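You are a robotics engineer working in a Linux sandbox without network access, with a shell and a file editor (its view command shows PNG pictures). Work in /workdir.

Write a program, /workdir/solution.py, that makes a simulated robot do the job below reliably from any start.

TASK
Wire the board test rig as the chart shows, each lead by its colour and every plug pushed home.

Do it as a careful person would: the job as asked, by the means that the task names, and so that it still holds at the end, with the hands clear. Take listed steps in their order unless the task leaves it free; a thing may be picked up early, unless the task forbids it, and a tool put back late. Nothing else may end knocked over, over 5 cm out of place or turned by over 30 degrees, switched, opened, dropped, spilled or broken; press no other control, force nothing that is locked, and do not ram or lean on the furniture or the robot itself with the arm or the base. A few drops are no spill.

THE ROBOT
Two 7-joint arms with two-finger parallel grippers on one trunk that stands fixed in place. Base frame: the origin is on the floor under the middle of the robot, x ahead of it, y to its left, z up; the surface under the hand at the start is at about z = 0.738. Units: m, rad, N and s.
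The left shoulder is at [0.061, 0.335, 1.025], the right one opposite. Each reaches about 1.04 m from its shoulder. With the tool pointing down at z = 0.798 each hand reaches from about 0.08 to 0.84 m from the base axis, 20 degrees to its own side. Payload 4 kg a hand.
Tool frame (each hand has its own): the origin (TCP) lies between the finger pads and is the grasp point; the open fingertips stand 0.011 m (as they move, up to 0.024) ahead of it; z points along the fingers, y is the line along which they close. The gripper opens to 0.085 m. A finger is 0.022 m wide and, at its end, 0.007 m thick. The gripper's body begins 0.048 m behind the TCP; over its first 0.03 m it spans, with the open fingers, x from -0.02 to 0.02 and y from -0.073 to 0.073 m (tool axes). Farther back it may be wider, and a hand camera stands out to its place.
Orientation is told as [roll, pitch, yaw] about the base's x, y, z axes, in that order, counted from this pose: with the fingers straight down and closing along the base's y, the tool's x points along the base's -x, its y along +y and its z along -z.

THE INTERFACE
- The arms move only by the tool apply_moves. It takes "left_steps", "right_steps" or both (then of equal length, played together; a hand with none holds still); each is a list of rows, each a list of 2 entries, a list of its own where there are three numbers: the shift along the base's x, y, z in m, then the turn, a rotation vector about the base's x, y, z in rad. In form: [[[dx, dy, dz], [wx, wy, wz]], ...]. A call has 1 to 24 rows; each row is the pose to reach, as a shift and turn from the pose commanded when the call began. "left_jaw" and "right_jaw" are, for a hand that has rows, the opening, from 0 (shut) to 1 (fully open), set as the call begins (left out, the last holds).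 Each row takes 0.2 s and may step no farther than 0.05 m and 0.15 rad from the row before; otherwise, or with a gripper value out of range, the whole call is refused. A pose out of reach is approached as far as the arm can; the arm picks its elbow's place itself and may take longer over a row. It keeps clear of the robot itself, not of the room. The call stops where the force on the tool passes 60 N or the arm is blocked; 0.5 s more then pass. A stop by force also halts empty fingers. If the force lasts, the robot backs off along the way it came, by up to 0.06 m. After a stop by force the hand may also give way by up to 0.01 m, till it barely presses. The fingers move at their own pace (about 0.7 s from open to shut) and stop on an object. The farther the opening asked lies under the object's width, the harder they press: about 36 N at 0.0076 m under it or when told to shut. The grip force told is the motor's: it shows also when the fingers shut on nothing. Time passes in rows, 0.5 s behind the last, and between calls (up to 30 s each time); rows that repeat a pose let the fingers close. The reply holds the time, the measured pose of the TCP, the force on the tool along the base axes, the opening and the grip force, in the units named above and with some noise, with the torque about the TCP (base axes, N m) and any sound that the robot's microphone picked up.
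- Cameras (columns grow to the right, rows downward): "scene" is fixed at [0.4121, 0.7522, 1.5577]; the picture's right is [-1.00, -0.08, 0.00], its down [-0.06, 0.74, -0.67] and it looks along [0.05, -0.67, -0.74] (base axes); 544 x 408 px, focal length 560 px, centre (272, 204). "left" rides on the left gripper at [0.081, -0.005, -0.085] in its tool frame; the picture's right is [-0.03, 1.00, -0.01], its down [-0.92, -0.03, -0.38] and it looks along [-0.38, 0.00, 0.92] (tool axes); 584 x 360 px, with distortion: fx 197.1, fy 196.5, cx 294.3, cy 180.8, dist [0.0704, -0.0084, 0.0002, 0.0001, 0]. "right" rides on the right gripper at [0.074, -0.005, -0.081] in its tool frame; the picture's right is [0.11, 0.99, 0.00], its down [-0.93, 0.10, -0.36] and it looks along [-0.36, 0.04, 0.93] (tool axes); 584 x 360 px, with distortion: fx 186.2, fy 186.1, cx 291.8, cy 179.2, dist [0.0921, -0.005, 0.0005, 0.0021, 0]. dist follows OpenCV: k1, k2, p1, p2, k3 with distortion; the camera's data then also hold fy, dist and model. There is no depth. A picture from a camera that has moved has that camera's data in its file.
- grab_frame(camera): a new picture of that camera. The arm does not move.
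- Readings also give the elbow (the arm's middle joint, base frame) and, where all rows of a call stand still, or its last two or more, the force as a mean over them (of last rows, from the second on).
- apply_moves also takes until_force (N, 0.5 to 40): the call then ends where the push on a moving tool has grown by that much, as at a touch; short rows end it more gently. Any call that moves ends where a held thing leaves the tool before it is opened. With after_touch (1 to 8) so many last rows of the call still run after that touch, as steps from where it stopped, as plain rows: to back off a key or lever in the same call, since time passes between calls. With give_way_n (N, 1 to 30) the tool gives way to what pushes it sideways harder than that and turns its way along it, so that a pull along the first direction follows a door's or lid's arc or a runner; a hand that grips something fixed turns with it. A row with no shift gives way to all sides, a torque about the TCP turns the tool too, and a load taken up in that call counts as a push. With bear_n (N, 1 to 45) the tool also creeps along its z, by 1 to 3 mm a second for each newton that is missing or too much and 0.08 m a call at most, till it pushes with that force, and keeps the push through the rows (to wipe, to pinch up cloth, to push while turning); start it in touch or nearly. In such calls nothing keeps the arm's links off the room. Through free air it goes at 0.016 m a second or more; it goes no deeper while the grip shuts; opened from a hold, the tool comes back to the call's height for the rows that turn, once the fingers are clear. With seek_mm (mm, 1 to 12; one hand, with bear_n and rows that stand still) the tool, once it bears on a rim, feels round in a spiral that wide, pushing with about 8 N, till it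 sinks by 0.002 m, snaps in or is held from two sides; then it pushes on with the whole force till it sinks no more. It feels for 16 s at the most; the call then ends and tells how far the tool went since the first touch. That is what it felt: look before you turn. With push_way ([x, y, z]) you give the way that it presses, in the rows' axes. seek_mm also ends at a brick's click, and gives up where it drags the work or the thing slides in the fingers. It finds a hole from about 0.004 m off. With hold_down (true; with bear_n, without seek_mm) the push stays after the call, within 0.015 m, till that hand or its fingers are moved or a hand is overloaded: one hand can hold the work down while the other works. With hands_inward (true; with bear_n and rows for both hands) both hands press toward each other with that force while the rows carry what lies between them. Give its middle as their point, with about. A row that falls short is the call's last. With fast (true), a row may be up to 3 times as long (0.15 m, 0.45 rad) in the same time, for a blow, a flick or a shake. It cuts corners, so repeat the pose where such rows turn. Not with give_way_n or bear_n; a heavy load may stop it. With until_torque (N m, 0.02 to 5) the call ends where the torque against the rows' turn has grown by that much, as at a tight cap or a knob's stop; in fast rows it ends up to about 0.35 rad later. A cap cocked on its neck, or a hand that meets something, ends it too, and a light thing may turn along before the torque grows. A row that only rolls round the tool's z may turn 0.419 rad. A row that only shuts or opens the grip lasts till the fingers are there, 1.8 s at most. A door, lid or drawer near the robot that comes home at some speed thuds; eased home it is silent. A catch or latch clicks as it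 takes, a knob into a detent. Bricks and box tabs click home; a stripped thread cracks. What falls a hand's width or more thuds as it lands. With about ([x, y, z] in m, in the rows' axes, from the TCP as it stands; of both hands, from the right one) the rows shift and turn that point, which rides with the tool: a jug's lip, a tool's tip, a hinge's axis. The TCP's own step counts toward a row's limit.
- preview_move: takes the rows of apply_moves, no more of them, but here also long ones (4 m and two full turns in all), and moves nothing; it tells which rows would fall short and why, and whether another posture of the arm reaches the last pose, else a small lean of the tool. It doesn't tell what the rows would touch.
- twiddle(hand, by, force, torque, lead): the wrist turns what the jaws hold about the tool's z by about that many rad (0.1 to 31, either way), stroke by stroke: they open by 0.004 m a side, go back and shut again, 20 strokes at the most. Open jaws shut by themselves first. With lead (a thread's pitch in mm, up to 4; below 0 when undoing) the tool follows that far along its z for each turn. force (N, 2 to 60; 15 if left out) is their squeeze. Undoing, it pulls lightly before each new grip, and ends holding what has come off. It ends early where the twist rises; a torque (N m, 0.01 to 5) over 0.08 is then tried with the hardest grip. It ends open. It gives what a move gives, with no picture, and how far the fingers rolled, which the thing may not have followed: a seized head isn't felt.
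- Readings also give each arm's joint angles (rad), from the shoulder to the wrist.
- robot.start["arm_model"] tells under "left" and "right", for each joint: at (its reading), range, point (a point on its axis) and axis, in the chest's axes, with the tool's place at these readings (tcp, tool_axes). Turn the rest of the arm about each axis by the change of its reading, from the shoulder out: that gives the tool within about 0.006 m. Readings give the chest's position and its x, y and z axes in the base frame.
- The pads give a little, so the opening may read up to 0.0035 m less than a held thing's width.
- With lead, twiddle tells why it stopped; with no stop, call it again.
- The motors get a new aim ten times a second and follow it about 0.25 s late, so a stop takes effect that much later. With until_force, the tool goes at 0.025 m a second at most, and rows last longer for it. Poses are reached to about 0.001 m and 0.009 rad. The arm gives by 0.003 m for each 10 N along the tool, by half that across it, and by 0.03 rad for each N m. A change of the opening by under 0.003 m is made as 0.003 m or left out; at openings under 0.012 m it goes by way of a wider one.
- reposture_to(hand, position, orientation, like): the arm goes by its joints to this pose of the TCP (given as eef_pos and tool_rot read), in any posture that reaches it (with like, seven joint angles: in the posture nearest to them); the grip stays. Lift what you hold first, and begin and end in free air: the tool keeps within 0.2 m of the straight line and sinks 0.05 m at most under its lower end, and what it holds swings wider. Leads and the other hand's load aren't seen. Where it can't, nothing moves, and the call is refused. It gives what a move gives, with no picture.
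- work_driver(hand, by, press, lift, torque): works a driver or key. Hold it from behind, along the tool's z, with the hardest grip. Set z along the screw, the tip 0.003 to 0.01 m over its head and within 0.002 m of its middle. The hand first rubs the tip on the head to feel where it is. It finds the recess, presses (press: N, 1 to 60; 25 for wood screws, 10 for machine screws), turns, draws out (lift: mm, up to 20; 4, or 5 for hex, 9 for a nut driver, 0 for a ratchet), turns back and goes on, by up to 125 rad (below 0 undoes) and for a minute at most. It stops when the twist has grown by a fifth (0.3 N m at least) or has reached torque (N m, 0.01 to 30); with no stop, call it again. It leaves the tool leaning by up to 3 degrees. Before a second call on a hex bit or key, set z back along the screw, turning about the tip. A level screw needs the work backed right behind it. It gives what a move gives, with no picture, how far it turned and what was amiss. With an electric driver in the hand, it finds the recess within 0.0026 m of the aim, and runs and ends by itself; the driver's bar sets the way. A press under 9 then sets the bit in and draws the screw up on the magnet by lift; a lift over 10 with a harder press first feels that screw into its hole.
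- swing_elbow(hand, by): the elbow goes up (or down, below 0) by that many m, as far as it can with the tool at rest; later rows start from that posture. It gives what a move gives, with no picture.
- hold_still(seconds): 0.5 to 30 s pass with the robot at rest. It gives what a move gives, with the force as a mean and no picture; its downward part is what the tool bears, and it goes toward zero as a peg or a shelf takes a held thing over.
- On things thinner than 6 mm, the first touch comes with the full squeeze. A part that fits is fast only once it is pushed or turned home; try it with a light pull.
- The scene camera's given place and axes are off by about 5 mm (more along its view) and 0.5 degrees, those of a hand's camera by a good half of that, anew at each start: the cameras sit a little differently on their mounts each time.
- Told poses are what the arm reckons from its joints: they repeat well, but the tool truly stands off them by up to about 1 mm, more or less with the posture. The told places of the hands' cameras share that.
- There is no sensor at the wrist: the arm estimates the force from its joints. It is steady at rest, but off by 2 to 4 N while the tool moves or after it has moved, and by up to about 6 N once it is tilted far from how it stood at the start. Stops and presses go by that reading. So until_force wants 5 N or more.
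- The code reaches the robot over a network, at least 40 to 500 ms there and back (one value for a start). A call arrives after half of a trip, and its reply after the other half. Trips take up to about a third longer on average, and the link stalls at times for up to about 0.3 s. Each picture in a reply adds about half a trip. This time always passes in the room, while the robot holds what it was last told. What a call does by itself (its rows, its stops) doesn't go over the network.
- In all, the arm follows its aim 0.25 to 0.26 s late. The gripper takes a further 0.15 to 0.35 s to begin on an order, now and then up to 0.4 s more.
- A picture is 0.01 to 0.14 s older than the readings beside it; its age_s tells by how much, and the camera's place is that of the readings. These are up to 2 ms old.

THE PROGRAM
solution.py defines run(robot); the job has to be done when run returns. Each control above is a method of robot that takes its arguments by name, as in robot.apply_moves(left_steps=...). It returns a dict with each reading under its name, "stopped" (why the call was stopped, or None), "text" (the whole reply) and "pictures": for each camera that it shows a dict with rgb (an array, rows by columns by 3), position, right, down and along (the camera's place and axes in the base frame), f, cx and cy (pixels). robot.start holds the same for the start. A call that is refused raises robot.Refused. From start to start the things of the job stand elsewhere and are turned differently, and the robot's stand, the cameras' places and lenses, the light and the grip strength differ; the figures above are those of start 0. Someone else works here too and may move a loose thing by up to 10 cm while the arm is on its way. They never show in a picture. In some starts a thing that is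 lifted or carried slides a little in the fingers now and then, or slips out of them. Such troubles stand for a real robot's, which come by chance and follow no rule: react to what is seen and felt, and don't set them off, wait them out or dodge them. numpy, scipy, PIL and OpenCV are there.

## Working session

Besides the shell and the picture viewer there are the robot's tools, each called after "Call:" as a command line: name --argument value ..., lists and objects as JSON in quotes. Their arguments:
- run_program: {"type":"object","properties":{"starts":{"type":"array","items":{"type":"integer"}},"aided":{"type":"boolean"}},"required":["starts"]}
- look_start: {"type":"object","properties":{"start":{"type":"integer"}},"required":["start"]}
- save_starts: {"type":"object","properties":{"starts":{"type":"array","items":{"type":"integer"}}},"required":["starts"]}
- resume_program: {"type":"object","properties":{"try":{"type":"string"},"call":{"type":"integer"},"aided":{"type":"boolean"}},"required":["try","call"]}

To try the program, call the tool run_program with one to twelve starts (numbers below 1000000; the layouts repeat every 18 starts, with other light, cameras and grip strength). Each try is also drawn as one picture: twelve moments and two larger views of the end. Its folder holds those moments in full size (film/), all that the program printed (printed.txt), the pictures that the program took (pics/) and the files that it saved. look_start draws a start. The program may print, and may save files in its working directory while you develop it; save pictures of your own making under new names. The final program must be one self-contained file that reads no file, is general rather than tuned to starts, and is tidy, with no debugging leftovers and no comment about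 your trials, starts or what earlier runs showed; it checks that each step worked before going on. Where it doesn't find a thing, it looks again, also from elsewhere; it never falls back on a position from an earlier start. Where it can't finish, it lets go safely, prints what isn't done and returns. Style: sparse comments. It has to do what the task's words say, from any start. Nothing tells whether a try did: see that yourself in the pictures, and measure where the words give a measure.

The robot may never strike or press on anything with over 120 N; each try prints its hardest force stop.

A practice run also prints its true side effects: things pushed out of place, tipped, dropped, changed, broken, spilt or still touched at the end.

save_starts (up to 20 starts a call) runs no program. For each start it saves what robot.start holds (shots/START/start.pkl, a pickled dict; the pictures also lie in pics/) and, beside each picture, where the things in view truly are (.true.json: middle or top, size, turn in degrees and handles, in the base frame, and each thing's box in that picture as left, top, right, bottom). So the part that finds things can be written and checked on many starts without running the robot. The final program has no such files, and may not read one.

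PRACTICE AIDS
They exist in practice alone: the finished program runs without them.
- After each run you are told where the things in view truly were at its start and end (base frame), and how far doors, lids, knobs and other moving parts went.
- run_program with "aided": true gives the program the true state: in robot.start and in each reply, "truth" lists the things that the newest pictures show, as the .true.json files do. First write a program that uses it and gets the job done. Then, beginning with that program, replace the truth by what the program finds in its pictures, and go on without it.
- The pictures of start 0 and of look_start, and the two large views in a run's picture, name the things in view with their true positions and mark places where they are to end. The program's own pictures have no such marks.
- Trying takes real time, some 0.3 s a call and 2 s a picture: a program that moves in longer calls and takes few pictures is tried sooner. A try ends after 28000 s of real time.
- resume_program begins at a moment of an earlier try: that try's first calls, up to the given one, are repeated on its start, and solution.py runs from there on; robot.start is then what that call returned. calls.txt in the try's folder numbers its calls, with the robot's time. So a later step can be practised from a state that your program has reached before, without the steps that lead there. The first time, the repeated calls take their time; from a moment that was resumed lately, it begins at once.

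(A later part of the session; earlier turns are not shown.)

```bash
cd /workdir && cat src/h_job.py
```

```text
from g_hands import *

# Leads whose loops can hang off the rig's edges come first. The adapter stays free for long, to hold the rig by.
ORDER = {"white": 0, "green": 0.03, "blue": 0.06, "black": 0.09, "red": 0.12, "yellow": 0.15, "grey": 0.6}
MOST_SETBACKS = 8


class Job:
    def __init__(self, body, wiring):
        self.body, self.room, self.hands, self.wiring = body, body.room, Hands(body), wiring
        self.grounds, self.loose_ends, self.tried, self.bad_spots = [], {}, defaultdict(list), defaultdict(list)
        self.colour, self.setbacks = None, dict.fromkeys(wiring, 0)

    def free_sockets(self, colour):
        return [name for name in self.wiring[colour] if name not in self.room.filled]

    def anchor(self, colour):
        """The socket that already holds one end of this lead, if any."""
        return next((name for name in self.wiring[colour] if name in self.room.filled), None)

    def open_leads(self):
        return [colour for colour in ORDER if self.free_sockets(colour) and self.setbacks[colour] < MOST_SETBACKS]

    def side_of(self, point):
        return "left" if self.room.rig.local(point)[1] > 0 else "right"

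    def look_down(self, point, distance):
        hand = self.side_of(point)
        park(self.body, other(hand), point)
        yaws = np.degrees(GIVING_YAW[hand] + self.room.bench.yaw) + np.array([0, 30, -30, 90, -90, 180])
        return Ground(self.body.look_at(hand, at_height(point, self.room.rig.table), distance, yaws, [5, -10], 0.12), self.room)

    def look_around(self):
        """Looks at the bench on both sides of the rig, from elsewhere after each setback."""
        x, y = [(0.03, 0.33), (0.13, 0.28), (-0.05, 0.28), (0.05, 0.4)][sum(self.setbacks.values()) % 4]
        self.grounds = [self.look_down(self.room.rig.centre + self.room.bench.axes @ [x, SIDES[side] * y, 0], 0.32)
                        for side in sorted(HANDS, key=lambda hand: self.body.aims[hand][2])]

    def places(self, colour):
        """Places on the bench where this lead's plugs can be picked up again, and what speaks against each."""
        room = self.room
        grid = plane_grid(at_height(room.rig.centre, room.rig.table), 0.3, 0.55, 0.002, room.bench.yaw)
        taken, hidden = zip(*[clutter(ground, grid, set(ORDER) - {colour}) for ground in self.grounds])
        crowding = spread(30.0 * np.any(taken, 0) + 4 * np.all(hidden, 0), 41)[::10, ::10].ravel()
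        places = grid[::10, ::10].reshape(-1, 3)
        reach = np.where(room.rig.local(places)[:, 1] > 0, *[self.body.span(hand, places) for hand in HANDS])
        margin = np.minimum.reduce([room.on_bench(places), room.from_board(places) - 0.03,
                                    room.distance(places + 0.15 * UP) - 0.04, 0.75 - reach])
        costs = crowding + [20, 10, 15] @ np.maximum([0.11 - margin, 0.26 - room.bench.local(places)[:, 1], 0.4 - reach], 0)
        return places[margin > 0.06], costs[margin > 0.06]

    def spots(self, colour, sockets, hand=None):
        """The best places for the loose end of a lead that a hand takes to one of these sockets, as (cost, socket, place)."""
        room, (places, costs), found = self.room, self.places(colour), []
        for place in self.bad_spots[colour]:
            costs += np.exp(-np.linalg.norm((places - place)[:, :2], axis=1) ** 2 / 0.04 ** 2)
        if hand:
            costs += 80 * np.maximum(self.body.span(hand, places) - 0.78, 0) ** 2
        for socket in sockets:
            foot = at_height(room.rig.socket(socket), room.rig.table)
            length = np.linalg.norm(places - foot, axis=1)
            totals = costs + 6 * length * np.mean(room.from_board(np.linspace(foot, places, 20)) < 0, 0) + 5 * (0.27 - length)
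            found += [(totals[i], socket, places[i]) for i in np.flatnonzero((0.17 < length) & (length < 0.27))]
        if not found:
            raise Trouble("there is no room for the lead's loose end")
        found.sort(key=lambda spot: spot[0])
        best = found[:1]
        for spot in found:
            if (spot[1] == best[0][1] and self.side_of(spot[2]) == self.side_of(best[0][2])
                    and all(np.linalg.norm(spot[2] - kept[2]) > 0.035 for kept in best)):
                best.append(spot)
        return best[:15]

    def lines(self):
        """The best stretches of bench for a whole lead, as (cost, first place, last place)."""
        (places, costs), found = self.places(self.colour), []
        for place, cost in zip(places[::2], costs[::2]):
            totals = costs + 30 * np.abs(np.linalg.norm(places - place, axis=1) - 0.16)
            away = np.linalg.norm((place - self.loose_ends[self.colour])[:2])
            found.append((cost + totals.min() + 3 * away, places[totals.argmin()], place))
        return sorted(found, key=lambda line: line[0])[:60]

    def take(self, options):
        """Picks up the most promising of the (promise, plug) options that a hand can get at; tells whether there was one."""
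        def tries(plug):
            return sum(np.linalg.norm(plug.centre - place) < 0.008 for place in self.tried[plug.colour])

        options = sorted(options, key=lambda option: 0.2 * tries(option[1]) - option[0])
        for plug in [plug for _, plug in options if tries(plug) <= self.setbacks[plug.colour] // 3][:6]:
            hand, socket = self.side_of(plug.centre), self.anchor(plug.colour)
            anchor = socket and self.room.rig.socket(socket)
            plans = self.hands.pick_plans(hand, plug, anchor)
            if plans:
                self.colour, self.loose_ends[plug.colour] = plug.colour, plug.centre
                self.tried[plug.colour].append(plug.centre)
                self.body.start_best(plans, jaw=0.025)
                self.hands.pick(hand, *self.inspect(hand, plug), anchor)
                return True
        return False

    def inspect(self, hand, plug):
        """A plug or a piece of cord as it shows from close by, and the opening for it."""
        ground = Ground(self.body.look(hand), self.room)
        if plug.kind is CORD:
            for cord in sorted(find_cords(ground, plug.colour), key=lambda cord: np.linalg.norm(cord.centre - plug.centre)):
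                if np.linalg.norm(cord.centre - plug.centre) < 0.03:
                    return cord._replace(axis=cord.axis * np.sign(cord.axis @ plug.axis)), 0.014
        else:
            close = refit(ground, plug, 0.008, [plug.colour])
            if close.score > 0.6:
                return close, finger_room(ground, close)[1]
        raise Trouble("it isn't where it seemed to be")

    def take_plug(self, grounds, costs):
        """Takes a plug that lies free, of one of the colours that costs are given for."""
        options = []
        for ground in grounds:
            for plug in find_plugs(ground, list(costs)):
                crowding = finger_room(ground, plug)[0]
                if plug.score > 0.65 and crowding < 0.1:
                    options.append((plug.score - 2 * crowding + 0.05 * (plug.kind.name == "wide") - costs[plug.colour], plug))
        return self.take(options)

    def take_cord(self, colours):
        """Takes a lead by its cord, if possible a little behind a plug."""
        options, plugs = [], [plug for ground in self.grounds for plug in find_plugs(ground, colours)]
        for ground, colour in product(self.grounds, colours):
            for cord in find_cords(ground, colour):
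                way = min((plug.centre - cord.centre for plug in plugs if plug.colour == colour),
                          key=np.linalg.norm, default=0.15 * unit(cord.centre - self.room.rig.centre))
                cord = cord._replace(axis=cord.axis * np.copysign(1, cord.axis @ way))
                options.append((cord.score - 4 * abs(np.linalg.norm(way) - 0.06), cord))
        return self.take(options)

    def plug_in(self, socket, slack):
        self.hands.insert(socket, slack)
        self.room.filled[socket] = self.colour
        self.hands.leave_plug(socket)
        if self.hands.count_seated() < len(self.room.filled):
            raise Trouble("a plug was heard coming out")

    def toward(self, socket, place):
        return 0.04 * unit(at_height(place - self.room.rig.socket(socket), 0)) + 0.035 * UP

    def seat_first(self, spots):
        socket = spots[0][1]
        self.loose_ends[self.colour] = place = self.hands.lay_out(spots)
        self.plug_in(socket, self.toward(socket, place))

    def begin_lead(self):
        self.look_around()
        costs = {colour: 0.15 * self.spots(colour, self.wiring[colour])[0][0] + ORDER[colour] + 0.05 * self.setbacks[colour]
                 for colour in self.open_leads()}
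        if not self.take_plug(self.grounds, costs):
            self.take_cord(self.open_leads())
            raise Trouble("no plug lies free")
        sockets, hold = self.wiring[self.colour], self.hands.hold
        spots = self.spots(self.colour, {"wide": sockets[:1], "slim": sockets[1:]}.get(hold.kind.name, sockets), other(hold.hand))
        _, socket, place = spots[0]
        self.hands.hand_over(socket, self.toward(socket, place), spot=place)
        self.seat_first(spots)

    def slack_side(self, first, second):
        """The side of the line between two sockets where a loop of cord covers the fewest empty ones."""
        rig = self.room.rig
        side, middle = unit(np.cross(UP, rig.socket(second) - rig.socket(first))), (rig.socket(first) + rig.socket(second)) / 2
        empty = np.array([rig.socket(name) for name in SOCKETS if name not in self.room.filled]) - middle
        return min((side, -side), key=lambda way: np.exp(-np.linalg.norm(empty - 0.07 * way, axis=1) ** 2 / 0.08 ** 2).sum())

    def finish_lead(self):
        colour, place = self.colour, self.loose_ends[self.colour]
        anchor, (socket,) = self.anchor(colour), self.free_sockets(colour)
        if not self.take_plug([self.look_down(place, 0.22)], {colour: 0}):
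            self.look_around()
            if not self.take_plug(self.grounds, {colour: 0}):
                self.bad_spots[colour].append(place)
                self.hands.unplug(anchor)
                self.seat_first(self.spots(colour, [anchor], self.hands.hold.hand))
                raise Trouble("its second plug had to be laid out anew")
        slack = 0.08 * self.slack_side(anchor, socket) + 0.11 * UP
        self.hands.hand_over(socket, slack, anchor=self.room.rig.socket(anchor))
        self.plug_in(socket, slack)

    def lay_aside(self):
        """Lays the lead that is in hand where it can be taken up afresh."""
        hand, anchor = self.hands.hold.hand, self.anchor(self.colour)
        park(self.body, other(hand), self.loose_ends[self.colour])
        if anchor:
            self.hands.put_down([(cost, place, place) for cost, _, place in self.spots(self.colour, [anchor], hand)], 0.17)
        else:
            self.hands.put_down(self.lines(), HANG + 0.03)
        self.loose_ends[self.colour] = self.body.aims[hand][:3]

    def clear_hands(self):
        for hand in HANDS:
            self.hands.let_go(hand)
        for hand in HANDS:
            park(self.body, hand, self.room.rig.centre)

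    def check_rig(self):
        """Sees whether the rig has been moved; if a plug was heard coming out, feels for it and pushes it home again."""
        body, room, hands = self.body, self.room, self.hands
        hand = body.nearest(room.rig.centre)
        park(body, other(hand), room.rig.centre)
        yaws = np.degrees(room.rig.yaw) + np.array([180, 160, 200])
        view = body.look_at(hand, room.rig.world([-0.03, 0, 0]), 0.28, yaws, [25, 40], 0.05)
        rig = room.follow_rig(view, 0.62) or room.rig
        doubts = {name: room.rig_top.bareness(view, rig, name) + 0.2 * (colour == self.colour) + 0.1 * (i + 1 == len(room.filled))
                  for i, (name, colour) in enumerate(room.filled.items())}
        for name in sorted(doubts, key=doubts.get, reverse=True):
            if hands.count_seated() >= len(room.filled):
                break
            if hands.regrip(name) is None:
                del room.filled[name]
            else:
                hands.push_home(body.aims[hands.hold.hand], FIRM_PUSH)
                hands.leave_plug(name)

    def attempt(self, step):
        try:
            step()
        except Trouble as trouble:
            print("Setback with the %s lead: %s." % (self.colour, trouble))
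            return False
        return True

    def work(self):
        while self.open_leads():
            self.colour = max(self.open_leads(), key=lambda colour: self.anchor(colour) is not None)
            if not self.attempt(self.finish_lead if self.anchor(self.colour) else self.begin_lead):
                self.setbacks[self.colour] += 1
                if self.hands.holding():
                    self.attempt(self.lay_aside)
                self.attempt(self.clear_hands)
                self.attempt(self.check_rig)
            elif not self.open_leads():
                self.attempt(self.check_rig)
        self.attempt(self.clear_hands)


def run(robot):
    body = Body(robot, robot.start)
    wiring = survey(body)
    if wiring is None:
        print("Not done: no lead is wired, as the rig and its chart couldn't be made out.")
        return
    job = Job(body, wiring)
    job.work()
    for colour in wiring:
        if job.free_sockets(colour):
            print("Not done: the %s lead isn't in %s." % (colour, " and ".join(job.free_sockets(colour))))
    if job.hands.count_seated() < len(job.room.filled):
        print("Not done: a plug that was heard coming out isn't home again.")
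```

```bash
cd /workdir && cat src/g_hands.py
```

```text
from f_survey import *

HANG = 0.37  # from a held plug down to the tip of the lead's loose end
PINCH = 0.0085  # how much of a plug's body the picking hand holds
LIGHT_PULL, FIRM_PULL = 7, 16  # N; the rig has to be held against the firm one
LEANS = (0, 0.22, 0.44)  # of the hand against a plug that it pushes; leaning, it reaches farther
FIRM_PUSH = {"bear_n": 45, "give_way_n": 2}
DRAW = 0.7  # the slope at which a cord is drawn from under the board

# A plug in a hand: the front of its body in the tool's axes, and the tool's pitch at which its pin points down.
Hold = namedtuple("Hold", "hand kind nose lean")


def pinched(hand, kind):
    """Held from above by the front of its body, the pin on the camera's side."""
    clearance = -0.0004 if kind is CORD else 0.0007
    return Hold(hand, kind, np.array([PINCH - FINGER_HALF, 0, FINGER_END - kind.height / 2 + clearance]), -np.pi / 2)


def held_lengthwise(hand, kind, lean):
    """Held from behind by the rest of its body."""
    out = PINCH + 0.002 + FINGER_HALF * np.sin(lean)
    return Hold(hand, kind, np.array([-out * np.sin(lean), 0, FINGER_END + out * np.cos(lean)]), lean)


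def nose_of(plug):
    return plug.centre + plug.axis * plug.kind.body / 2


def at_height(point, z):
    return np.array([point[0], point[1], z])


def both_ways(yaw, goal):
    turn = wrap(goal - yaw)
    return yaw + turn, yaw + turn - np.copysign(2 * np.pi, turn)


def withdrawn(aim):
    return shifted(aim, aim_axes(aim) @ [0.01, 0, -0.1])


def offering(hold, point, yaw):
    """The aim that holds a plug out from the side, its rear tipped toward the robot so that the cord droops that way."""
    return aim_at(point, hold.nose, yaw, -1.4, 0.6 * SIDES[hold.hand])


def taking(hold, point, offer):
    """The way in to a plug that is held out; closing across the other hand's grip sets the plug straight."""
    ahead, over, beyond = aim_axes(offer).T
    over = over * np.sign(over[2])
    yaw, pitch, roll = angles_of(np.column_stack([over, np.cross(ahead, over), ahead]), np.pi)
    at = aim_at(point, hold.nose, yaw, pitch + hold.lean, roll)
    above = shifted(at, 0.06 * over - 0.04 * ahead)
    return shifted(above, 0.06 * beyond + 0.015 * UP), above, shifted(at, -0.012 * ahead), at


class Hands:
    """Picks plugs off the bench, passes them from hand to hand and pushes them home."""

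    def __init__(self, body):
        self.body, self.room, self.hold, self.seated = body, body.room, None, {}

    def check_hold(self, hold):
        """A flat plug that lay askew may be held across its corners."""
        width, kind = self.body.width(hold.hand), hold.kind
        if not kind.width - (0.0028 if kind is CORD else 0.0013) < width < kind.width + (0.0026 if kind.width > kind.height else 0.0013):
            raise Trouble("the %s hand doesn't hold it as it should" % hold.hand)

    def holding(self):
        return self.hold is not None and self.body.width(self.hold.hand) > 0.0005

    def follow(self, paths, costs):
        best = self.body.choose(self.hold.hand, paths, np.array(costs))
        self.body.travel(self.hold.hand, *paths[best])
        return best

    def draws(self, hold, plug, grip, anchor):
        """(cost, aims) that draw the cord out along the plug, if it may run under the rig's board."""
        rig, line = self.room.rig, nose_of(plug) - np.outer(np.linspace(0, 0.2, 21), plug.axis)
        near = line[self.room.from_board(line) < np.linspace(0.015, 0.05, 21)]
        if anchor is not None or not len(near):
            return []
        outward, found = rig.axes[:, 1] * np.sign(rig.local(plug.centre)[1]), []
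        for cost, way in ((0, plug.axis + outward), (0.2, outward), (0.4, plug.axis)):
            yaw, slope = both_ways(grip[3], heading(way) + np.pi)[0], unit(way) * np.cos(DRAW) + UP * np.sin(DRAW)
            found.append((cost, [aim_at(near[0] + length * slope, hold.nose, yaw, DRAW)
                                 for length in (max(np.linalg.norm(line[0] - near[0]), 0.08), 0.36)]))
        return found

    def meets(self, giver, anchor):
        """(cost, place) for passing a plug on, best first: so high that its lead hangs free, or near the lead's other end."""
        rig, found = self.room.rig, []
        handy = np.array([self.body.arms[giver].shoulder[0] + 0.47, rig.centre[1], 0])
        for ahead, aside in product((0, -0.08, 0.08), (0, -0.05, 0.05, -0.1, 0.1, 0.15)):
            by = np.array([ahead, SIDES[giver] * aside, 0])
            place = rig.centre + by + (HANG + 0.03) * UP if anchor is None else anchor + by + [0.05, -0.05 * SIDES[giver], 0.19]
            found.append((2 * np.linalg.norm((place - handy)[:2]) + 40 * (anchor is not None) * by @ by, place))
        return sorted(found, key=lambda meet: meet[0])

    def lifts(self, hold, start, anchor=None, draws=()):
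        """Costs and paths up, till the lead hangs free or toward its other end's socket, and on to the other hand."""
        rig, up, found = self.room.rig, raised(start, 0.06), []
        if anchor is None:
            aside = np.copysign(0.29, rig.local(start[:3])[1])
            tops = [rig.centre + self.room.bench.axes @ [x, aside, HANG] for x in (0.02, -0.06, -0.13)]
        else:
            tops = [at_height(anchor + share * (start[:3] - anchor), rig.top + 0.16) for share in (0.6, 0.3)]
        meet = self.meets(hold.hand, anchor)[0][1]
        meets = list(product((meet, meet - [0, 0.05 * SIDES[hold.hand], 0]), (0, -0.5, 0.5)))
        for (i, top), yaw, pitch in product(enumerate(tops), both_ways(start[3], GIVING_YAW[hold.hand]), (0, -0.4, -0.8)):
            high, offers = aim_at(top, hold.nose, yaw, pitch), [offering(hold, place, yaw + turn) for place, turn in meets]
            for (cost, aims), offer in product([*draws, (2 * bool(draws), [up, (2 * up + high) / 3])], offers):
                found.append((cost + 0.05 * i, [raised(start, 0.03), *aims, high, offer, withdrawn(offer)]))
        return zip(*found)

    def pick_plans(self, hand, plug, anchor):
        """Plans that begin with the camera straight over the plug's nose."""
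        body, hold = self.body, pinched(hand, plug.kind)
        grip = aim_at(nose_of(plug), hold.nose, heading(plug.axis) + np.pi)
        view = aim_at(nose_of(plug) + 0.14 * UP, body.eyes[hand], grip[3])
        if self.room.from_board(view[:3]) < 0.06:
            view[2] = self.room.rig.top + 0.07
        costs, lifts = self.lifts(hold, grip, anchor, self.draws(hold, plug, grip, anchor))
        return body.plan(hand, [[view, raised(grip, view[2] - grip[2]), grip, *lift] for lift in lifts], costs)

    def pick(self, hand, plug, opening, anchor):
        body, hold = self.body, pinched(hand, plug.kind)
        now = body.aims[hand]
        grip = aim_at(nose_of(plug), hold.nose, both_ways(now[3], heading(plug.axis) + np.pi)[0])
        above = raised(grip, now[2] - grip[2])
        costs, lifts = self.lifts(hold, grip, anchor, self.draws(hold, plug, grip, anchor))
        lift = lifts[body.choose(hand, [[above, grip, *lift] for lift in lifts], np.array(costs))]
        body.travel(hand, above, raised(grip, 0.022), jaw=opening, step=0.03)
        body.travel(hand, grip, step=0.005)
        if body.force(hand)[2] > 16:
            raise Trouble("a finger came down on something")
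        body.grip(hand, 0)
        kind = min([CORD] if plug.kind is CORD else kinds_of(plug.colour), key=lambda kind: abs(kind.width - body.width(hand)))
        pos, axes = body.pose(hand)
        nose = (at_height(nose_of(plug), self.room.rig.table + kind.height / 2) - pos) @ axes
        hold = hold._replace(kind=kind, nose=nose * [1, 0, 1])
        self.check_hold(hold)
        self.hold = hold
        if anchor is not None:
            body.travel(hand, *lift[:4], step=0.03)
        elif not self.pull(LIGHT_PULL, *lift[:4]):
            self.free_lead(grip)

    def pull(self, force, *aims):
        """Lifts a lead on with care; tells whether it came along."""
        came = self.body.move(self.hold.hand, *aims, step=0.045, until_force=force) or not self.body.state["stopped"]
        self.check_hold(self.hold)
        return came

    def free_lead(self, grip):
        """Gets out a lead that is caught under the board, or else lays its plug back."""
        body, hold, rig, back = self.body, self.hold, self.room.rig, (raised(grip, 0.04), raised(grip, 0.013))
        local, helper = rig.local(grip[:3]), other(hold.hand)
        edge, outward = rig.world(np.clip(local, *BOARD_BOX)), rig.axes[:, 1] * SIDES[hold.hand]
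        outs = [aim_at(edge + 0.27 * (np.cos(slope) * rot_z(turn) @ outward + np.sin(slope) * UP), hold.nose, grip[3], pitch)
                for slope, turn, pitch in product((0.5, 0.9), (0, -0.5, 0.5), (0.4, 0))]
        costs, lifts = self.lifts(hold, grip, None, [(0.05 * i, [back[0], out]) for i, out in enumerate(outs)])
        came = False
        try:
            body.travel(hold.hand, *back, step=0.015)
            with self.rig_held(helper, SIDES[hold.hand]) as gripped:
                lift = lifts[body.choose(hold.hand, [lift[:4] for lift in lifts], np.array(costs))]
                body.shift(helper, 0.003 * outward + 0.022 * UP if gripped else -0.018 * UP, step=0.005)
                came = self.pull(FIRM_PULL, *lift[:4])
        finally:
            if not came:
                if self.holding():
                    body.move(hold.hand, *back, step=0.015)
                self.let_go(hold.hand)
        if not came:
            self.step_rig(hold.hand, -np.copysign(0.04, local[0]) * rig.axes[:, 0])
            raise Trouble("its cord ran round a foot of the rig")

    def step_rig(self, hand, by):
        """Lifts this hand's end of the rig over whatever lies beneath, and sets it down a little aside."""
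        with self.rig_held(hand, SIDES[hand]) as gripped:
            start = self.body.aims[hand]
            if gripped:
                self.body.move(hand, raised(start, 0.024), shifted(start, by + 0.024 * UP), shifted(start, by - 0.008 * UP), step=0.003)

    @contextmanager
    def rig_held(self, hand, side):
        """Holds one end of the rig by the module that the fingers can span; tells whether they got round it."""
        body, rig = self.body, self.room.rig
        x0, x1 = np.divide(MODULES["adapter" if side > 0 else "ammeter"][0][:2], 1000)
        reaches = [(0.155, 0)] * (side == SIDES[hand]) + [(0.157, 0.3), (0.157, 0.45), (0.14, 0.45), (0.14, 0.6), (0.125, 0.65)]
        options = [(np.array([(x0 + x1) / 2, side * y, -0.018]), rig.yaw + np.pi + sign * side * np.pi / 2, sign * pitch)
                   for y, pitch in reaches for sign in (-1, 1)]
        grips = [aim_at(rig.world(place), OPEN_TIPS, yaw, pitch) for place, yaw, pitch in options]
        plans = body.plan(hand, [[raised(grip, 0.07), raised(grip, 0.025)] for grip in grips], 0.1 * np.arange(len(grips)))
        place, yaw, pitch = options[body.start_best(plans, jaw=FULL_OPENING).index]
        seen = self.room.follow_rig(body.look(hand)) or rig
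        try:
            for play in (0, 0.0015, -0.0015, 0.003, -0.003):
                aim = aim_at(seen.world(place + [play, 0, 0]), OPEN_TIPS, yaw + seen.yaw - rig.yaw, pitch)
                body.travel(hand, raised(aim, 0.03), step=0.02)
                if body.move(hand, aim, until_force=12) or body.aims[hand][2] < aim[2] + 0.007:
                    body.grip(hand, 0)
                    break
            yield x1 - x0 - 0.005 < body.width(hand) < FULL_OPENING - 0.0003
        finally:
            body.relax(hand)
            body.grip(hand, FULL_OPENING)
            body.shift(hand, 0.05 * UP, step=0.015)
            self.rise(hand)
            park(body, hand, rig.centre)

    def layings(self, hold, yaw, socket, place, poses):
        """Paths that set a lead's hanging end down, for (turn from the arm's line, pitch) poses of the hand."""
        inward, paths = unit(at_height(self.room.rig.socket(socket) - place, 0)), []
        yaw = both_ways(yaw, heading(self.body.arms[hold.hand].shoulder - place))[0]
        for turn, pitch in poses:
            top = (place - (0.04 + 0.03 * pitch) * rot_z(yaw + turn)[:, 0]
                   + (0.24 + 0.045 * pitch + hold.kind.body + hold.kind.pin) * UP)
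            points = [top + 0.02 * inward + 0.12 * UP, top + 0.02 * (UP - inward), top + 0.08 * inward - 0.06 * UP]
            paths.append([aim_at(point, hold.nose, yaw + turn, pitch + hold.lean) for point in points])
        return paths

    def lay_out(self, spots):
        """Sets the lead's hanging end down at one of the (cost, socket, place) spots; tells the place."""
        yaw, poses = self.body.aims[self.hold.hand][3], list(product((0, -0.6, 0.6, -1.3, 1.3), (0, 0.45, 0.85, 1.2)))
        paths = [path for _, socket, place in spots for path in self.layings(self.hold, yaw, socket, place, poses)]
        return spots[self.follow(paths, np.repeat([spot[0] for spot in spots], len(poses))) // len(poses)][2]

    def socket_yaws(self, kind, yaw):
        """The yaws round the given one at which a hand can seat this kind of plug."""
        if kind not in USB_KINDS:
            return yaw + np.radians(np.arange(-120, 121, 30))
        slot = self.room.rig.yaw + np.pi / 2 * (kind.width < kind.height)
        return [turn for flip in (0, np.pi) for turn in both_ways(yaw, slot + flip) if abs(turn - yaw) < 4]

    def deliveries(self, hold, yaw, socket, slack):
        """(cost, path) to the socket, such that the cord's slack comes down to one side of it."""
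        goal = self.room.rig.socket(socket)
        tip, aside, low = goal + hold.kind.pin * UP, at_height(slack, 0), min(slack[2], 0.05)
        return [(0.6 * (1 - share) - 0.4 * unit(aside) @ rot_z(turn)[:, 0],
                 [aim_at(tip + share * aside + slack[2] * UP, hold.nose, turn, hold.lean + 0.25)]
                 + [aim_at(point, hold.nose, turn, hold.lean) for point in (tip + share * aside + low * UP, tip + low * UP, goal)])
                for turn in self.socket_yaws(hold.kind, yaw) for share in (1, 0.5, 0)]

    def hold_out(self, socket, slack, spot, anchor):
        """Holds the plug out where the other hand can take it and deliver it; gives that hand's plans and holds."""
        body, giving = self.body, self.hold
        taker, now = other(giving.hand), body.aims[giving.hand]
        holds = [held_lengthwise(taker, crosswise(giving.kind), lean) for lean in LEANS]
        facing = both_ways(now[3], GIVING_YAW[giving.hand])[0]
        meets = list(product(self.meets(giving.hand, anchor), (0, -0.5, 0.5)))
        aims = [offering(giving, place, facing + turn) for (_, place), turn in meets]
        costs = np.array([cost + 0.2 * abs(turn) + body.ease(taker, taking(holds[0], place, aim)[0])
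                          for ((cost, place), turn), aim in zip(meets, aims)])
        for limit in (3, 3.5, 4, 5, np.inf, np.inf):
            best = body.choose(giving.hand, [[aim, withdrawn(aim)] for aim in aims], costs)
            body.travel(giving.hand, aims[best])
            (pos, axes), options = body.pose(giving.hand), []
            for hold in holds:
                way = taking(hold, pos + axes @ giving.nose, aims[best])
                yaw = way[0][3]
                detours = [[]] if spot is None else self.layings(hold, yaw, socket, spot, [(-0.6, 0.45), (0.6, 0.45), (0, 1.2)])
                options += [(hold, cost + 2 * hold.lean, [*way, *detour, *path])
                            for detour in detours for cost, path in self.deliveries(hold, yaw, socket, slack)]
            plans = body.plan(taker, [option[2] for option in options], [option[1] for option in options], rival=False)
            if any(plan.cost < limit for plan in plans):
                return plans, [option[0] for option in options]
            costs += np.exp(-np.linalg.norm((aims - aims[best]) / [0.1, 0.1, 0.1, 1, 1, 1], axis=1))
        raise Trouble("the hands find no place to pass the plug")

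    def hand_over(self, socket, slack, spot=None, anchor=None):
        """The other hand takes the plug from behind, so that it can push along it."""
        body, giver, taker = self.body, self.hold.hand, other(self.hold.hand)
        plans, holds = self.hold_out(socket, slack, spot, anchor)
        plan = body.start_best(plans, jaw=0.044)
        self.check_hold(self.hold)
        aside, above, behind, at = plan.path[:4]
        body.travel(taker, above, (above + 3 * behind) / 4, behind, (behind + at) / 2, at, step=0.02)
        body.grip(taker, 0)
        try:
            self.check_hold(holds[plan.index])
        except Trouble:
            body.grip(taker, 0.044)
            body.travel(taker, behind, above, aside, step=0.02)
            raise
        body.grip(giver, 0.03)
        self.hold = holds[plan.index]
        body.move(giver, withdrawn(body.aims[giver]), step=0.025)
        self.check_hold(self.hold)
        park(body, giver, max(plan.path, key=lambda aim: SIDES[giver] * aim[1])[:3])

    def hover(self, socket, slack):
        """Brings the plug over its socket; tells the aim at which it will be home."""
        body, hold, rig = self.body, self.hold, None
        for height in (0.03, 0.1, 0.03, 0.14, 0.06):
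            if rig is not self.room.rig:
                rig = self.room.rig
                costs, paths = zip(*self.deliveries(hold, body.aims[hold.hand][3], socket, slack))
                *path, home = paths[body.choose(hold.hand, paths, np.array(costs))]
            body.travel(hold.hand, *path, raised(home, hold.kind.pin + height))
            view, path = body.look(hold.hand), []
            ring, score = find_ring(view, rig, socket, 0.006)
            seen = self.room.follow_rig(view, 0.76 if score > 0.65 else 0.68)
            if rig is self.room.rig and (score > 0.65 or seen):
                return shifted(home, (ring if score > 0.65 else seen.socket(socket)) - rig.socket(socket))
        raise Trouble(socket + " doesn't show")

    def insert(self, socket, slack):
        body, hold, home = self.body, self.hold, self.hover(socket, slack)
        hand, mouth = hold.hand, raised(home, hold.kind.pin + 0.0005)
        self.seated[socket] = hold.kind, home[3], slack
        seeks = (1.5, 2.5, 4) if hold.kind in USB_KINDS else (4, 6, 8)
        for stir, seek, force in zip((0, 0.016, 0.02), seeks, (28, 34, 40)):
            body.travel(hand, raised(mouth, 0.004), step=0.01)
            if stir:  # the pin pushes aside any cord that lies in the way
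                spiral = [shifted(mouth, min(turn / 6, 1) * stir * rot_z(turn)[:, 0]) for turn in np.linspace(0, 12.5, 20)]
                body.travel(hand, *spiral, raised(mouth, 0.002))
            if self.push_home(home, {"bear_n": force, "seek_mm": seek}, FIRM_PUSH):
                return
            body.move(hand, raised(body.aims[hand], mouth[2] + 0.012 - body.aims[hand][2]), step=0.004)
            body.resync(hand)
        raise Trouble("the plug didn't go into " + socket)

    def push_home(self, home, *pushes):
        """Pushes in these ways, unless the pin stays on the rim; tells whether the plug snapped in."""
        body, hand, seated = self.body, self.hold.hand, self.count_seated()
        for options in pushes:
            body.move(hand, *[body.aims[hand]] * 4, push_way=[0, 0, -1], **options)
            on_rim = body.pose(hand)[0][2] > home[2] + self.hold.kind.pin - 0.001
            body.unload(hand)
            if self.count_seated() > seated or on_rim:
                break
        return self.count_seated() > seated

    def count_seated(self):
        """Each plug snaps as it goes home and pops as it comes out."""
        return self.body.heard.count("snap") - self.body.heard.count("pop")

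    def regrip(self, socket, onward=()):
        """Grips a plug where it was seated; tells the aims at these further (height, tilt) pairs, or None if it isn't there."""
        body, (kind, yaw, _), goal = self.body, self.seated[socket], self.room.rig.socket(socket)
        hand, colour = body.nearest(goal), self.room.filled.pop(socket)
        options = [(held_lengthwise(hand, kind, lean), turn) for lean in LEANS for turn in self.socket_yaws(kind, yaw)]
        paths = [[aim_at(goal + height * UP, hold.nose, turn, hold.lean + tilt) for height, tilt in ((0.1, 0), (0, 0), *onward)]
                 for hold, turn in options]
        try:
            park(body, other(hand), goal)
            plan = body.start_best(body.plan(hand, paths, [abs(turn - yaw) + 2 * hold.lean for hold, turn in options]), jaw=kind.width + 0.012)
            seen = self.room.follow_rig(body.look(hand)) or self.room.rig
            home, *rest = [shifted(aim, seen.socket(socket) - goal) for aim in plan.path[1:]]
            body.move(hand, home, until_force=15)
            body.grip(hand, 0)
        finally:
            self.room.filled[socket] = colour
        if abs(body.width(hand) - kind.width - 0.001) > 0.0025:
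            return self.let_go(hand)
        self.hold = options[plan.index][0]
        return rest

    def unplug(self, socket):
        """Pulls a plug out again and lifts its lead clear."""
        body, aims = self.body, self.regrip(socket, [(0.03, 0), (HANG - 0.05, 0.5)])
        if aims is None:
            raise Trouble("the plug in %s can't be gripped" % socket)
        hand, seated = self.hold.hand, self.count_seated()
        body.move(hand, *aims[:1] * 10, step=0.003)
        if self.count_seated() == seated:
            body.relax(hand)
            self.leave_plug(socket)
            raise Trouble("the plug in %s doesn't come out" % socket)
        del self.room.filled[socket]
        if not self.pull(LIGHT_PULL, aims[1]):
            raise Trouble("the lead is caught")

    def rise(self, hand):
        """Goes up, and back where the arm would be too short."""
        body, arm = self.body, self.body.arms[hand]
        aim = raised(body.aims[hand], max(self.room.rig.top + 0.15 - body.aims[hand][2], 0))
        span = aim[:3] - arm.hand * aim_axes(aim)[:, 2] - arm.shoulder
        excess = max(np.linalg.norm(span) + 0.025 - arm.upper - arm.fore, 0)
        body.move(hand, shifted(aim, -1.2 * excess * unit(at_height(span, 0))), step=0.025)
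        body.resync(hand)

    def let_go(self, hand):
        self.hold = None
        self.body.grip(hand, self.body.width(hand) + 0.012)
        self.rise(hand)

    def leave_plug(self, socket):
        """Draws the fingers sideways off a seated plug, away from its cord, and up; another way where they catch."""
        body, hand, self.hold = self.body, self.hold.hand, None
        start, slack = body.aims[hand], self.seated[socket][2]
        away = rot_z(start[3])[:, 0] * -np.copysign(0.02, rot_z(start[3])[:, 0] @ slack)
        body.grip(hand, body.width(hand) + 0.011)
        for way in (away, -away, 1.3 * away):
            aside = shifted(start, way + 0.002 * UP)
            body.move(hand, start, aside, raised(aside, 0.008), step=0.008)
            if body.move(hand, raised(aside, 0.07), until_force=7) or not body.state["stopped"]:
                break
            body.move(hand, aside, step=0.012)
        self.rise(hand)

    def put_down(self, lines, height):
        """Comes down from this height along one of the (cost, first place, last place) lines and lets go."""
        hold, rig = self.hold, self.room.rig
        now, paths, costs = self.body.aims[hold.hand], [], []
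        pitches = (0, -0.3) if hold.lean < 0 else (1.0, 0.7)
        for (cost, first, last), turn, pitch in product(lines, (0, -0.7, 0.7, -1.5, 1.5, -2.3, 2.3), pitches):
            low = 0.009 + hold.kind.pin * np.cos(pitch - hold.lean)
            points = [at_height(first, rig.table + height), at_height(last, rig.table + low + 0.03), at_height(last, rig.table + low)]
            paths.append([raised(now, max(rig.top + 0.15 - now[2], 0))] + [aim_at(point, hold.nose, now[3] + turn, pitch) for point in points])
            costs.append(cost)
        self.follow(paths, costs)
        self.let_go(hold.hand)
```

```bash
cd /workdir && cat src/e_plugs.py; python3 ev.py '037*' | fold -w 240
```

```text
from d_motion import *

# Lengths of body and pin, width and height as it lies, and the pin's width (m).
Kind = namedtuple("Kind", "name body pin width height pin_width")
BANANA = Kind("banana", 0.026, 0.017, 0.0096, 0.0096, 0.004)
BARREL = Kind("barrel", 0.026, 0.010, 0.0100, 0.0100, 0.0055)
USB_KINDS = [Kind("wide", 0.024, 0.009, 0.016, 0.0085, 0.012), Kind("wide", 0.024, 0.009, 0.0085, 0.016, 0.0045),
             Kind("slim", 0.022, 0.0065, 0.012, 0.0065, 0.0083), Kind("slim", 0.022, 0.0065, 0.0065, 0.012, 0.0025)]
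CORD = Kind("cord", 0.0, 0.0, 0.0034, 0.0034, 0.0)
# The leads' log colours against the bench's wood; the pale ones against the regulator's top.
TINTS = {"green": (-0.2, -0.7, -0.2), "blue": (-0.15, -0.37, -0.84), "black": (-0.6, -0.08, -0.22),
         "red": (-0.15, 0.65, 0.1), "yellow": (0.03, 0.02, 0.6)}
PALE_TINTS = {"white": (0.09, 0.03, 0.04), "grey": (-0.21, 0.0, -0.02)}
TINT_WEIGHTS = np.float32([1, 3, 2])

# The middle of the body, the direction of the pin, and how well it matched.
Plug = namedtuple("Plug", "colour kind centre axis score")


def kinds_of(colour):
    return {"grey": [BARREL], "white": USB_KINDS}.get(colour, [BANANA])


def look_alikes(colour):
    return list(PALE_TINTS) if colour in PALE_TINTS else [colour]


def crosswise(kind):
    """The same plug, turned a quarter round its pin."""
    return USB_KINDS[USB_KINDS.index(kind) ^ 1] if kind in USB_KINDS else kind


def disc(radius):
    return cv2.getStructuringElement(cv2.MORPH_ELLIPSE, (2 * radius + 1, 2 * radius + 1))


class Ground:
    """What a picture shows of the bench's top, as contrast against the bare wood."""

    def __init__(self, view, room):
        self.view, self.table, rig, rays = view, room.rig.table, room.rig, view.all_rays()
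        tints = {**TINTS, **{colour: room.pale + tint for colour, tint in PALE_TINTS.items()}}
        self.tints = {colour: tint * TINT_WEIGHTS for colour, tint in tints.items()}
        points = view.on_plane(rays, rig.table)
        chart = np.array([[0, -CHART_WIDTH / 2, 0], [CHART_DEPTH, CHART_WIDTH / 2, 0.02]])
        self.valid = (view.past_fingers(rays) & past_rig(view, rig, rays) & (room.on_bench(points) > 0.004)
                      & ~hits_box(room.chart, chart, view.pos, rays, 0.01) & (np.linalg.norm(points - view.pos, axis=-1) < 0.5))
        colour = log_colour(view.rgb)
        smooth = cv2.blur(colour, (3, 3))
        wood = np.median(smooth[self.valid], 0) if self.valid.any() else 0
        coloured = self.valid & (np.linalg.norm((smooth - wood) * [0, 3, 2], axis=-1) > 0.6)
        radius = round(0.016 * view.f[0] / (view.pos[2] - rig.table))
        self.valid &= cv2.dilate(cv2.erode(coloured.astype(np.uint8), disc(radius)), disc(2 * radius)) == 0
        for weights, limit, size in (((0.4, 3, 2), 0.55, 41), (TINT_WEIGHTS, 0.33, 21)):
            odd = ~self.valid | (np.linalg.norm((smooth - wood) * np.float32(weights), axis=-1) > limit)
            bare = (1 - cv2.dilate(odd.astype(np.float32), disc(2)))[..., None]
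            wood = (spread(smooth * bare, size) + 0.01 * wood) / (spread(bare, size)[..., None] + 0.01)
        self.contrast = (colour - wood) * TINT_WEIGHTS * self.valid[..., None]

    def sample(self, points):
        contrast, seen = self.view.sample(points, self.contrast)
        seen &= self.view.sample(points, self.valid.astype(np.float32))[0] > 0.99
        return contrast * seen[..., None], seen


def spread(image, size):
    return cv2.blur(cv2.blur(image, (size, size)), (size, size))


def share_of(contrast, tint):
    """How much of each pixel has this tint."""
    tint = np.float32(tint)
    size = np.linalg.norm(tint)
    part = contrast @ tint / size ** 2
    stray = np.linalg.norm(contrast - part[..., None] * tint, axis=-1) / (0.25 + 0.45 * size * part.clip(0, 1))
    return (part.clip(0, 1.5) * np.exp(-stray ** 4)).astype(np.float32)


def outline(kind, along, across, slant=(0.0, 0.0)):
    """A plug's picture and the weight of each place in it, seen at a slant along and across it."""
    def ramp(x):
        return np.clip(0.5 + x / 0.002, 0, 1)

    boxy = kind.width != kind.height
    half = kind.width / 2 if not boxy else (kind.width * np.cos(slant[1]) + kind.height * abs(np.sin(slant[1]))) / 2
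    across = np.abs(across)
    bulge = kind.height / 2 * abs(np.tan(slant[0])) * (1 if boxy else np.sqrt(np.clip(1 - (across / half) ** 2, 0, 1)))
    behind, ahead = -along - kind.body / 2, along - kind.body / 2
    body = ramp(half - across) * ramp(bulge - np.maximum(ahead, behind))
    tail = (along < 0) * ramp(0.0017 + 0.0012 * ramp(0.008 - behind) - across)
    pin = (along > 0) * ramp(kind.pin - ahead) * ramp(kind.pin_width / 2 - across)
    weight = (across < half + 0.003) & (behind < 0.013) & (ahead < kind.pin + 0.004)
    weight &= (across < 0.006) | (np.maximum(behind, ahead) < 0.006)
    return np.maximum.reduce([body, tail, 0.2 * pin]).astype(np.float32), weight.astype(np.float32)


def likeness(image, shape, weight):
    """Correlation of a picture with a shape at every place; faint patterns count for little."""
    weight = weight / weight.sum()
    shape = shape - (shape * weight).sum()
    mean, square = cv2.filter2D(image, -1, weight), cv2.filter2D(image ** 2, -1, weight)
    return cv2.filter2D(image, -1, shape * weight) / np.sqrt((square - mean ** 2 + 0.01) * (shape ** 2 * weight).sum())


def heading(axis):
    return np.arctan2(axis[1], axis[0])


def spot_plugs(ground, colour):
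    """Rough places of this colour's plugs in one picture."""
    step, found = 0.0015, []
    grid = plane_grid(np.array([*ground.view.pos[:2], ground.table + 0.005]), 0.36, 0.36, step)
    share = share_of(ground.sample(grid)[0], ground.tints[colour])
    thick = cv2.GaussianBlur(cv2.erode(share, disc(1)), (0, 0), 2.5) - cv2.blur(share, (21, 21))
    peaks = np.argwhere((thick == cv2.dilate(thick, disc(4))) & (thick > 0.13))
    offsets = np.mgrid[-24:25, -24:25].transpose(1, 2, 0) * step
    turns_tried = np.radians(np.arange(0, 360, 10.0))
    shapes = [(kind, turn, outline(kind, *(offsets @ rot_z(turn)[:2, :2]).transpose(2, 0, 1)))
              for kind in kinds_of(colour)[:3] for turn in turns_tried if len(peaks)]
    for i, j in sorted(peaks, key=lambda at: -thick[tuple(at)])[:5]:
        patch = cv2.getRectSubPix(share, (65, 65), (float(j), float(i)))
        scores = np.array([likeness(patch, *shape)[24:41, 24:41] for _, _, shape in shapes])
        for _ in range(2):
            k, a, b = np.unravel_index(scores.argmax(), scores.shape)
            kind, turn, _ = shapes[k]
            if scores[k, a, b] > 0.45:
                found.append(Plug(colour, kind, grid[i, j] + [(a - 8) * step, (b - 8) * step, 0], rot_z(turn)[:, 0], scores[k, a, b]))
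            scores[:, np.abs((np.mgrid[:17, :17].transpose(1, 2, 0) - [a, b]) @ rot_z(turn)[:2, 1]) < 5] = 0
    return found


def match_plug(ground, plug, reach):
    """The plug moved and turned across the line of sight to where it matches the picture best."""
    step, ray = 0.0006, unit(plug.centre - ground.view.pos)
    across = unit(np.cross(ray, plug.axis))
    slant = np.arcsin(np.clip([ray @ plug.axis, across[2]], -0.8, 0.8))
    a, b = np.mgrid[-60:61, -24:25] * step
    shape, weight = outline(plug.kind, a, b, slant)
    core = ground.sample(plug.centre + a[46:75, 21:28, None] * plug.axis + b[46:75, 21:28, None] * across)[0]
    tint, usual = np.median(core, (0, 1)) + 1e-6, ground.tints[plug.colour]
    n = round(reach / step)
    a, b = np.mgrid[-60 - n:61 + n, -24 - n:25 + n] * step
    turns_tried, results = np.linspace(-0.15, 0.15, 7), []
    for turn in turns_tried:
        u, v = np.array([[np.cos(turn), np.sin(turn)], [-np.sin(turn), np.cos(turn)]]) @ [plug.axis, across]
        share = share_of(ground.sample(plug.centre + a[..., None] * u + b[..., None] * v)[0], tint)
        at, score = peak(likeness(share, shape, weight)[60:-60, 24:-24])
        results.append((score, plug.centre + (at - n) * step @ [u, v]))
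    scores = np.array([score for score, _ in results])
    k = scores.argmax()
    turn = turns_tried[k]
    if 0 < k < 6 and scores[k - 1:k + 2].min() > 0:
        turn += 0.025 * (scores[k - 1] - scores[k + 1]) / min(scores[k - 1] - 2 * scores[k] + scores[k + 1], -1e-9)
    hue = np.arccos(np.clip(unit(tint) @ unit(usual), -1, 1))
    depth = np.log(np.linalg.norm(tint) / np.linalg.norm(usual))
    return plug._replace(centre=results[k][1], axis=plug.axis * np.cos(turn) + across * np.sin(turn),
                         score=scores[k] - 0.6 * hue ** 2 - 0.35 * depth ** 2)


def laid_flat(ground, plug):
    """The plug put back on the bench along the line of sight."""
    rays = plug.centre + np.outer([-0.01, 0.01], plug.axis) - ground.view.pos
    ends = ground.view.on_plane(rays, ground.table + plug.kind.height / 2)
    return plug._replace(centre=ends.mean(0), axis=unit(ends[1] - ends[0]))


def overlap(a, b):
    gap = b.centre - a.centre
    return abs(gap @ a.axis) < 0.02 and abs(np.cross(a.axis, gap)[2]) < 0.007


def refit(ground, plug, reach, colours):
    """The best match near a plug, of any of these colours and their kinds, either way round."""
    tries = [laid_flat(ground, plug._replace(colour=colour, kind=kind, axis=sign * plug.axis))
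             for colour in colours for kind in kinds_of(colour) for sign in (1, -1)]
    return laid_flat(ground, max((match_plug(ground, one, reach) for one in tries), key=lambda one: one.score))


def clutter(ground, points, colours):
    """Which points of a grid are taken by things of these colours, and which are hidden."""
    contrast, seen = ground.sample(points)
    return np.max([share_of(contrast, ground.tints[colour]) for colour in colours], 0) > 0.45, ~seen


def finger_room(ground, plug):
    """How crowded it is where the fingers come down beside a plug, and the best opening for them."""
    options = []
    for play, cost in ((0.007, 0.0), (0.004, 0.02)):
        across = plug.kind.width / 2 + np.arange(0.0035, play + 0.008, 0.001)
        along = plug.kind.body / 2 + np.arange(-0.011, 0.016, 0.001)
        points = (plug.centre + along[:, None, None] * plug.axis
                  + np.concatenate([across, -across])[:, None] * np.cross(UP, plug.axis))
        taken, hidden = clutter(ground, points, ground.tints)
        options.append((taken.mean() + 0.5 * hidden.mean() + cost, plug.kind.width + 2 * play))
    return min(options)


def find_plugs(ground, colours):
    """The plugs that lie on the bench in a picture, clearest first."""
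    found = [refit(ground, rough, 0.005, look_alikes(colour)) for colour in colours for rough in spot_plugs(ground, colour)]
    kept = []
    for plug in sorted(found, key=lambda plug: -plug.score):
        if plug.score > 0.6 and not any(overlap(known, plug) for known in kept):
            kept.append(plug)
    return [plug for plug in kept if plug.colour in colours]


def find_cords(ground, colour):
    """Places where a cord of this hue lies by itself."""
    grid = plane_grid(np.array([*ground.view.pos[:2], ground.table + CORD.height / 2]), 0.25, 0.25, 0.001)
    contrast, seen = ground.sample(grid)
    share, strength = share_of(contrast, ground.tints[colour]), np.linalg.norm(contrast, axis=-1) + ~seen
    turns_tried, scores = np.radians(np.arange(0, 180, 7.5)), []
    for turn in turns_tried:
        along, across, _ = np.abs(plane_grid(0, 0.025, 0.025, 0.001) @ rot_z(turn)).astype(np.float32).transpose(2, 0, 1)
        weight = np.float32((along < 0.018) & (across < 0.014))
        beside = weight * (across > 0.004)
        scores.append(likeness(share, np.exp(-(across / 0.0025) ** 2), weight) - cv2.filter2D(strength, -1, beside / beside.sum()))
    best, turn, found = np.max(scores, 0), turns_tried[np.argmax(scores, 0)], []
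    for i, j in np.argwhere((best == cv2.dilate(best, disc(8))) & (best > 0.55)):
        axis = rot_z(turn[i, j])[:, 0]
        tint = ground.sample(grid[i, j] + np.linspace(-0.015, 0.015, 20)[:, None, None] * axis)[0].mean((0, 1))
        if max(ground.tints, key=lambda name: tint @ unit(ground.tints[name])) in look_alikes(colour):
            found.append(Plug(colour, CORD, grid[i, j], axis, best[i, j]))
    return found
037_start58: 70:gren/badhold@pick 85:unplug 91:pop 102:gren/RELAY@leave_plug 383:rigNone None*3 

037_start61: 74:unplug 79:pop 91:whie/RELAY@leave_plug 133:caught 318:free_lead 381:take_cord 388:redd/NO1@pull 400:rig[-1.3  3.4] 1.0 421:rigNone None*2 458:take_cord 465:gren/NO1@pull 497:rigNone None 516:unplug 523:pop 534:gren/RELAY@lea
ve_plug 

037_start62: 66:unplug 71:pop 82:gren/RELAY@leave_plug 294:free_lead 320:rig[-1.7  2.8] 1.0 348:rigNone None*2 422:take_cord 423:redd/NO1@take 

037_start65: 109:free_lead 134:rig[-3.7  2.1] 1.0 218:rigNone None*2 346:grey/badhold@pick 358:take_cord 359:gren/NO1@take 371:take_cord 372:gren/NO1@take 401:rigNone None 440:take_cord 441:grey/NO1@take 453:take_cord 454:grey/NO1@take 472:
grey/badhold@pick 484:take_cord 485:grey/NO1@take 497:take_cord 498:grey/NO1@take 516:grey/badhold@pick 528:take_cord 529:grey/NO1@take 542:grey/NOTDONE@clear_hands 

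037_start66: 122:unplug 128:pop 139:blue/RELAY@leave_plug 159:blue/badhold@pick 174:unplug 181:pop 192:blue/RELAY@leave_plug 288:gren/badhold@pick 305:blak/badhold@pick 323:whie/landed@pick 342:grey/badhold@pull 414:blak/refit@take 426:take
_cord 433:whie/NO1@pull 515:take_cord 525:blak/NO1@pull 558:rigNone None 582:blak/badhold@pick 597:unplug 602:pop 613:blak/RELAY@leave_plug 640:rigNone None 655:take_cord 656:gren/NO1@take 668:take_cord 669:gren/NO1@take 681:take_cord 682:g
ren/NO1@take 700:gren/badhold@pick 703:TRACEBACK 

037_start68: 223:redd/badhold@pick 288:take_cord 291:blak/refit@take 309:blak/badhold@pick 377:take_cord 384:redd/NO1@pull 446:rigNone None 458:take_cord 465:blak/NO1@pull 480:take_cord 481:blak/NO1@take 510:rigNone None 

037_start70: 271:free_lead 288:step_rig 290:rig[-2.7  4. ] 0.5 302:yelw/foot@step_rig 308:rig[13.5  8.4] -4.5 321:free_lead 401:rigNone None 446:free_lead 462:step_rig 464:rig[-5.   2.5] 1.5 474:thud 476:grey/foot@step_rig 482:rig[-40.8  52
.5] 5.5 493:free_lead 519:rigNone None 521:rig[-3.1  0.1] 1.5 523:rigNone None 

037_start71: 112:free_lead 129:yelw/badhold@pull 136:rig[-3.1  1.6] 1.0 175:unplug 181:pop 192:blue/RELAY@leave_plug 337:rigNone None 355:redd/badhold@pull 374:free_lead 401:rig[-3.9  0.6] 1.0 417:unplug 423:pop 434:yelw/RELAY@leave_plug 45
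4:thud 455:yelw/DROP@pick 550:take_cord 551:redd/NO1@take 563:take_cord 573:free_lead 588:redd/NO1@pull 622:rigNone None*2 
```

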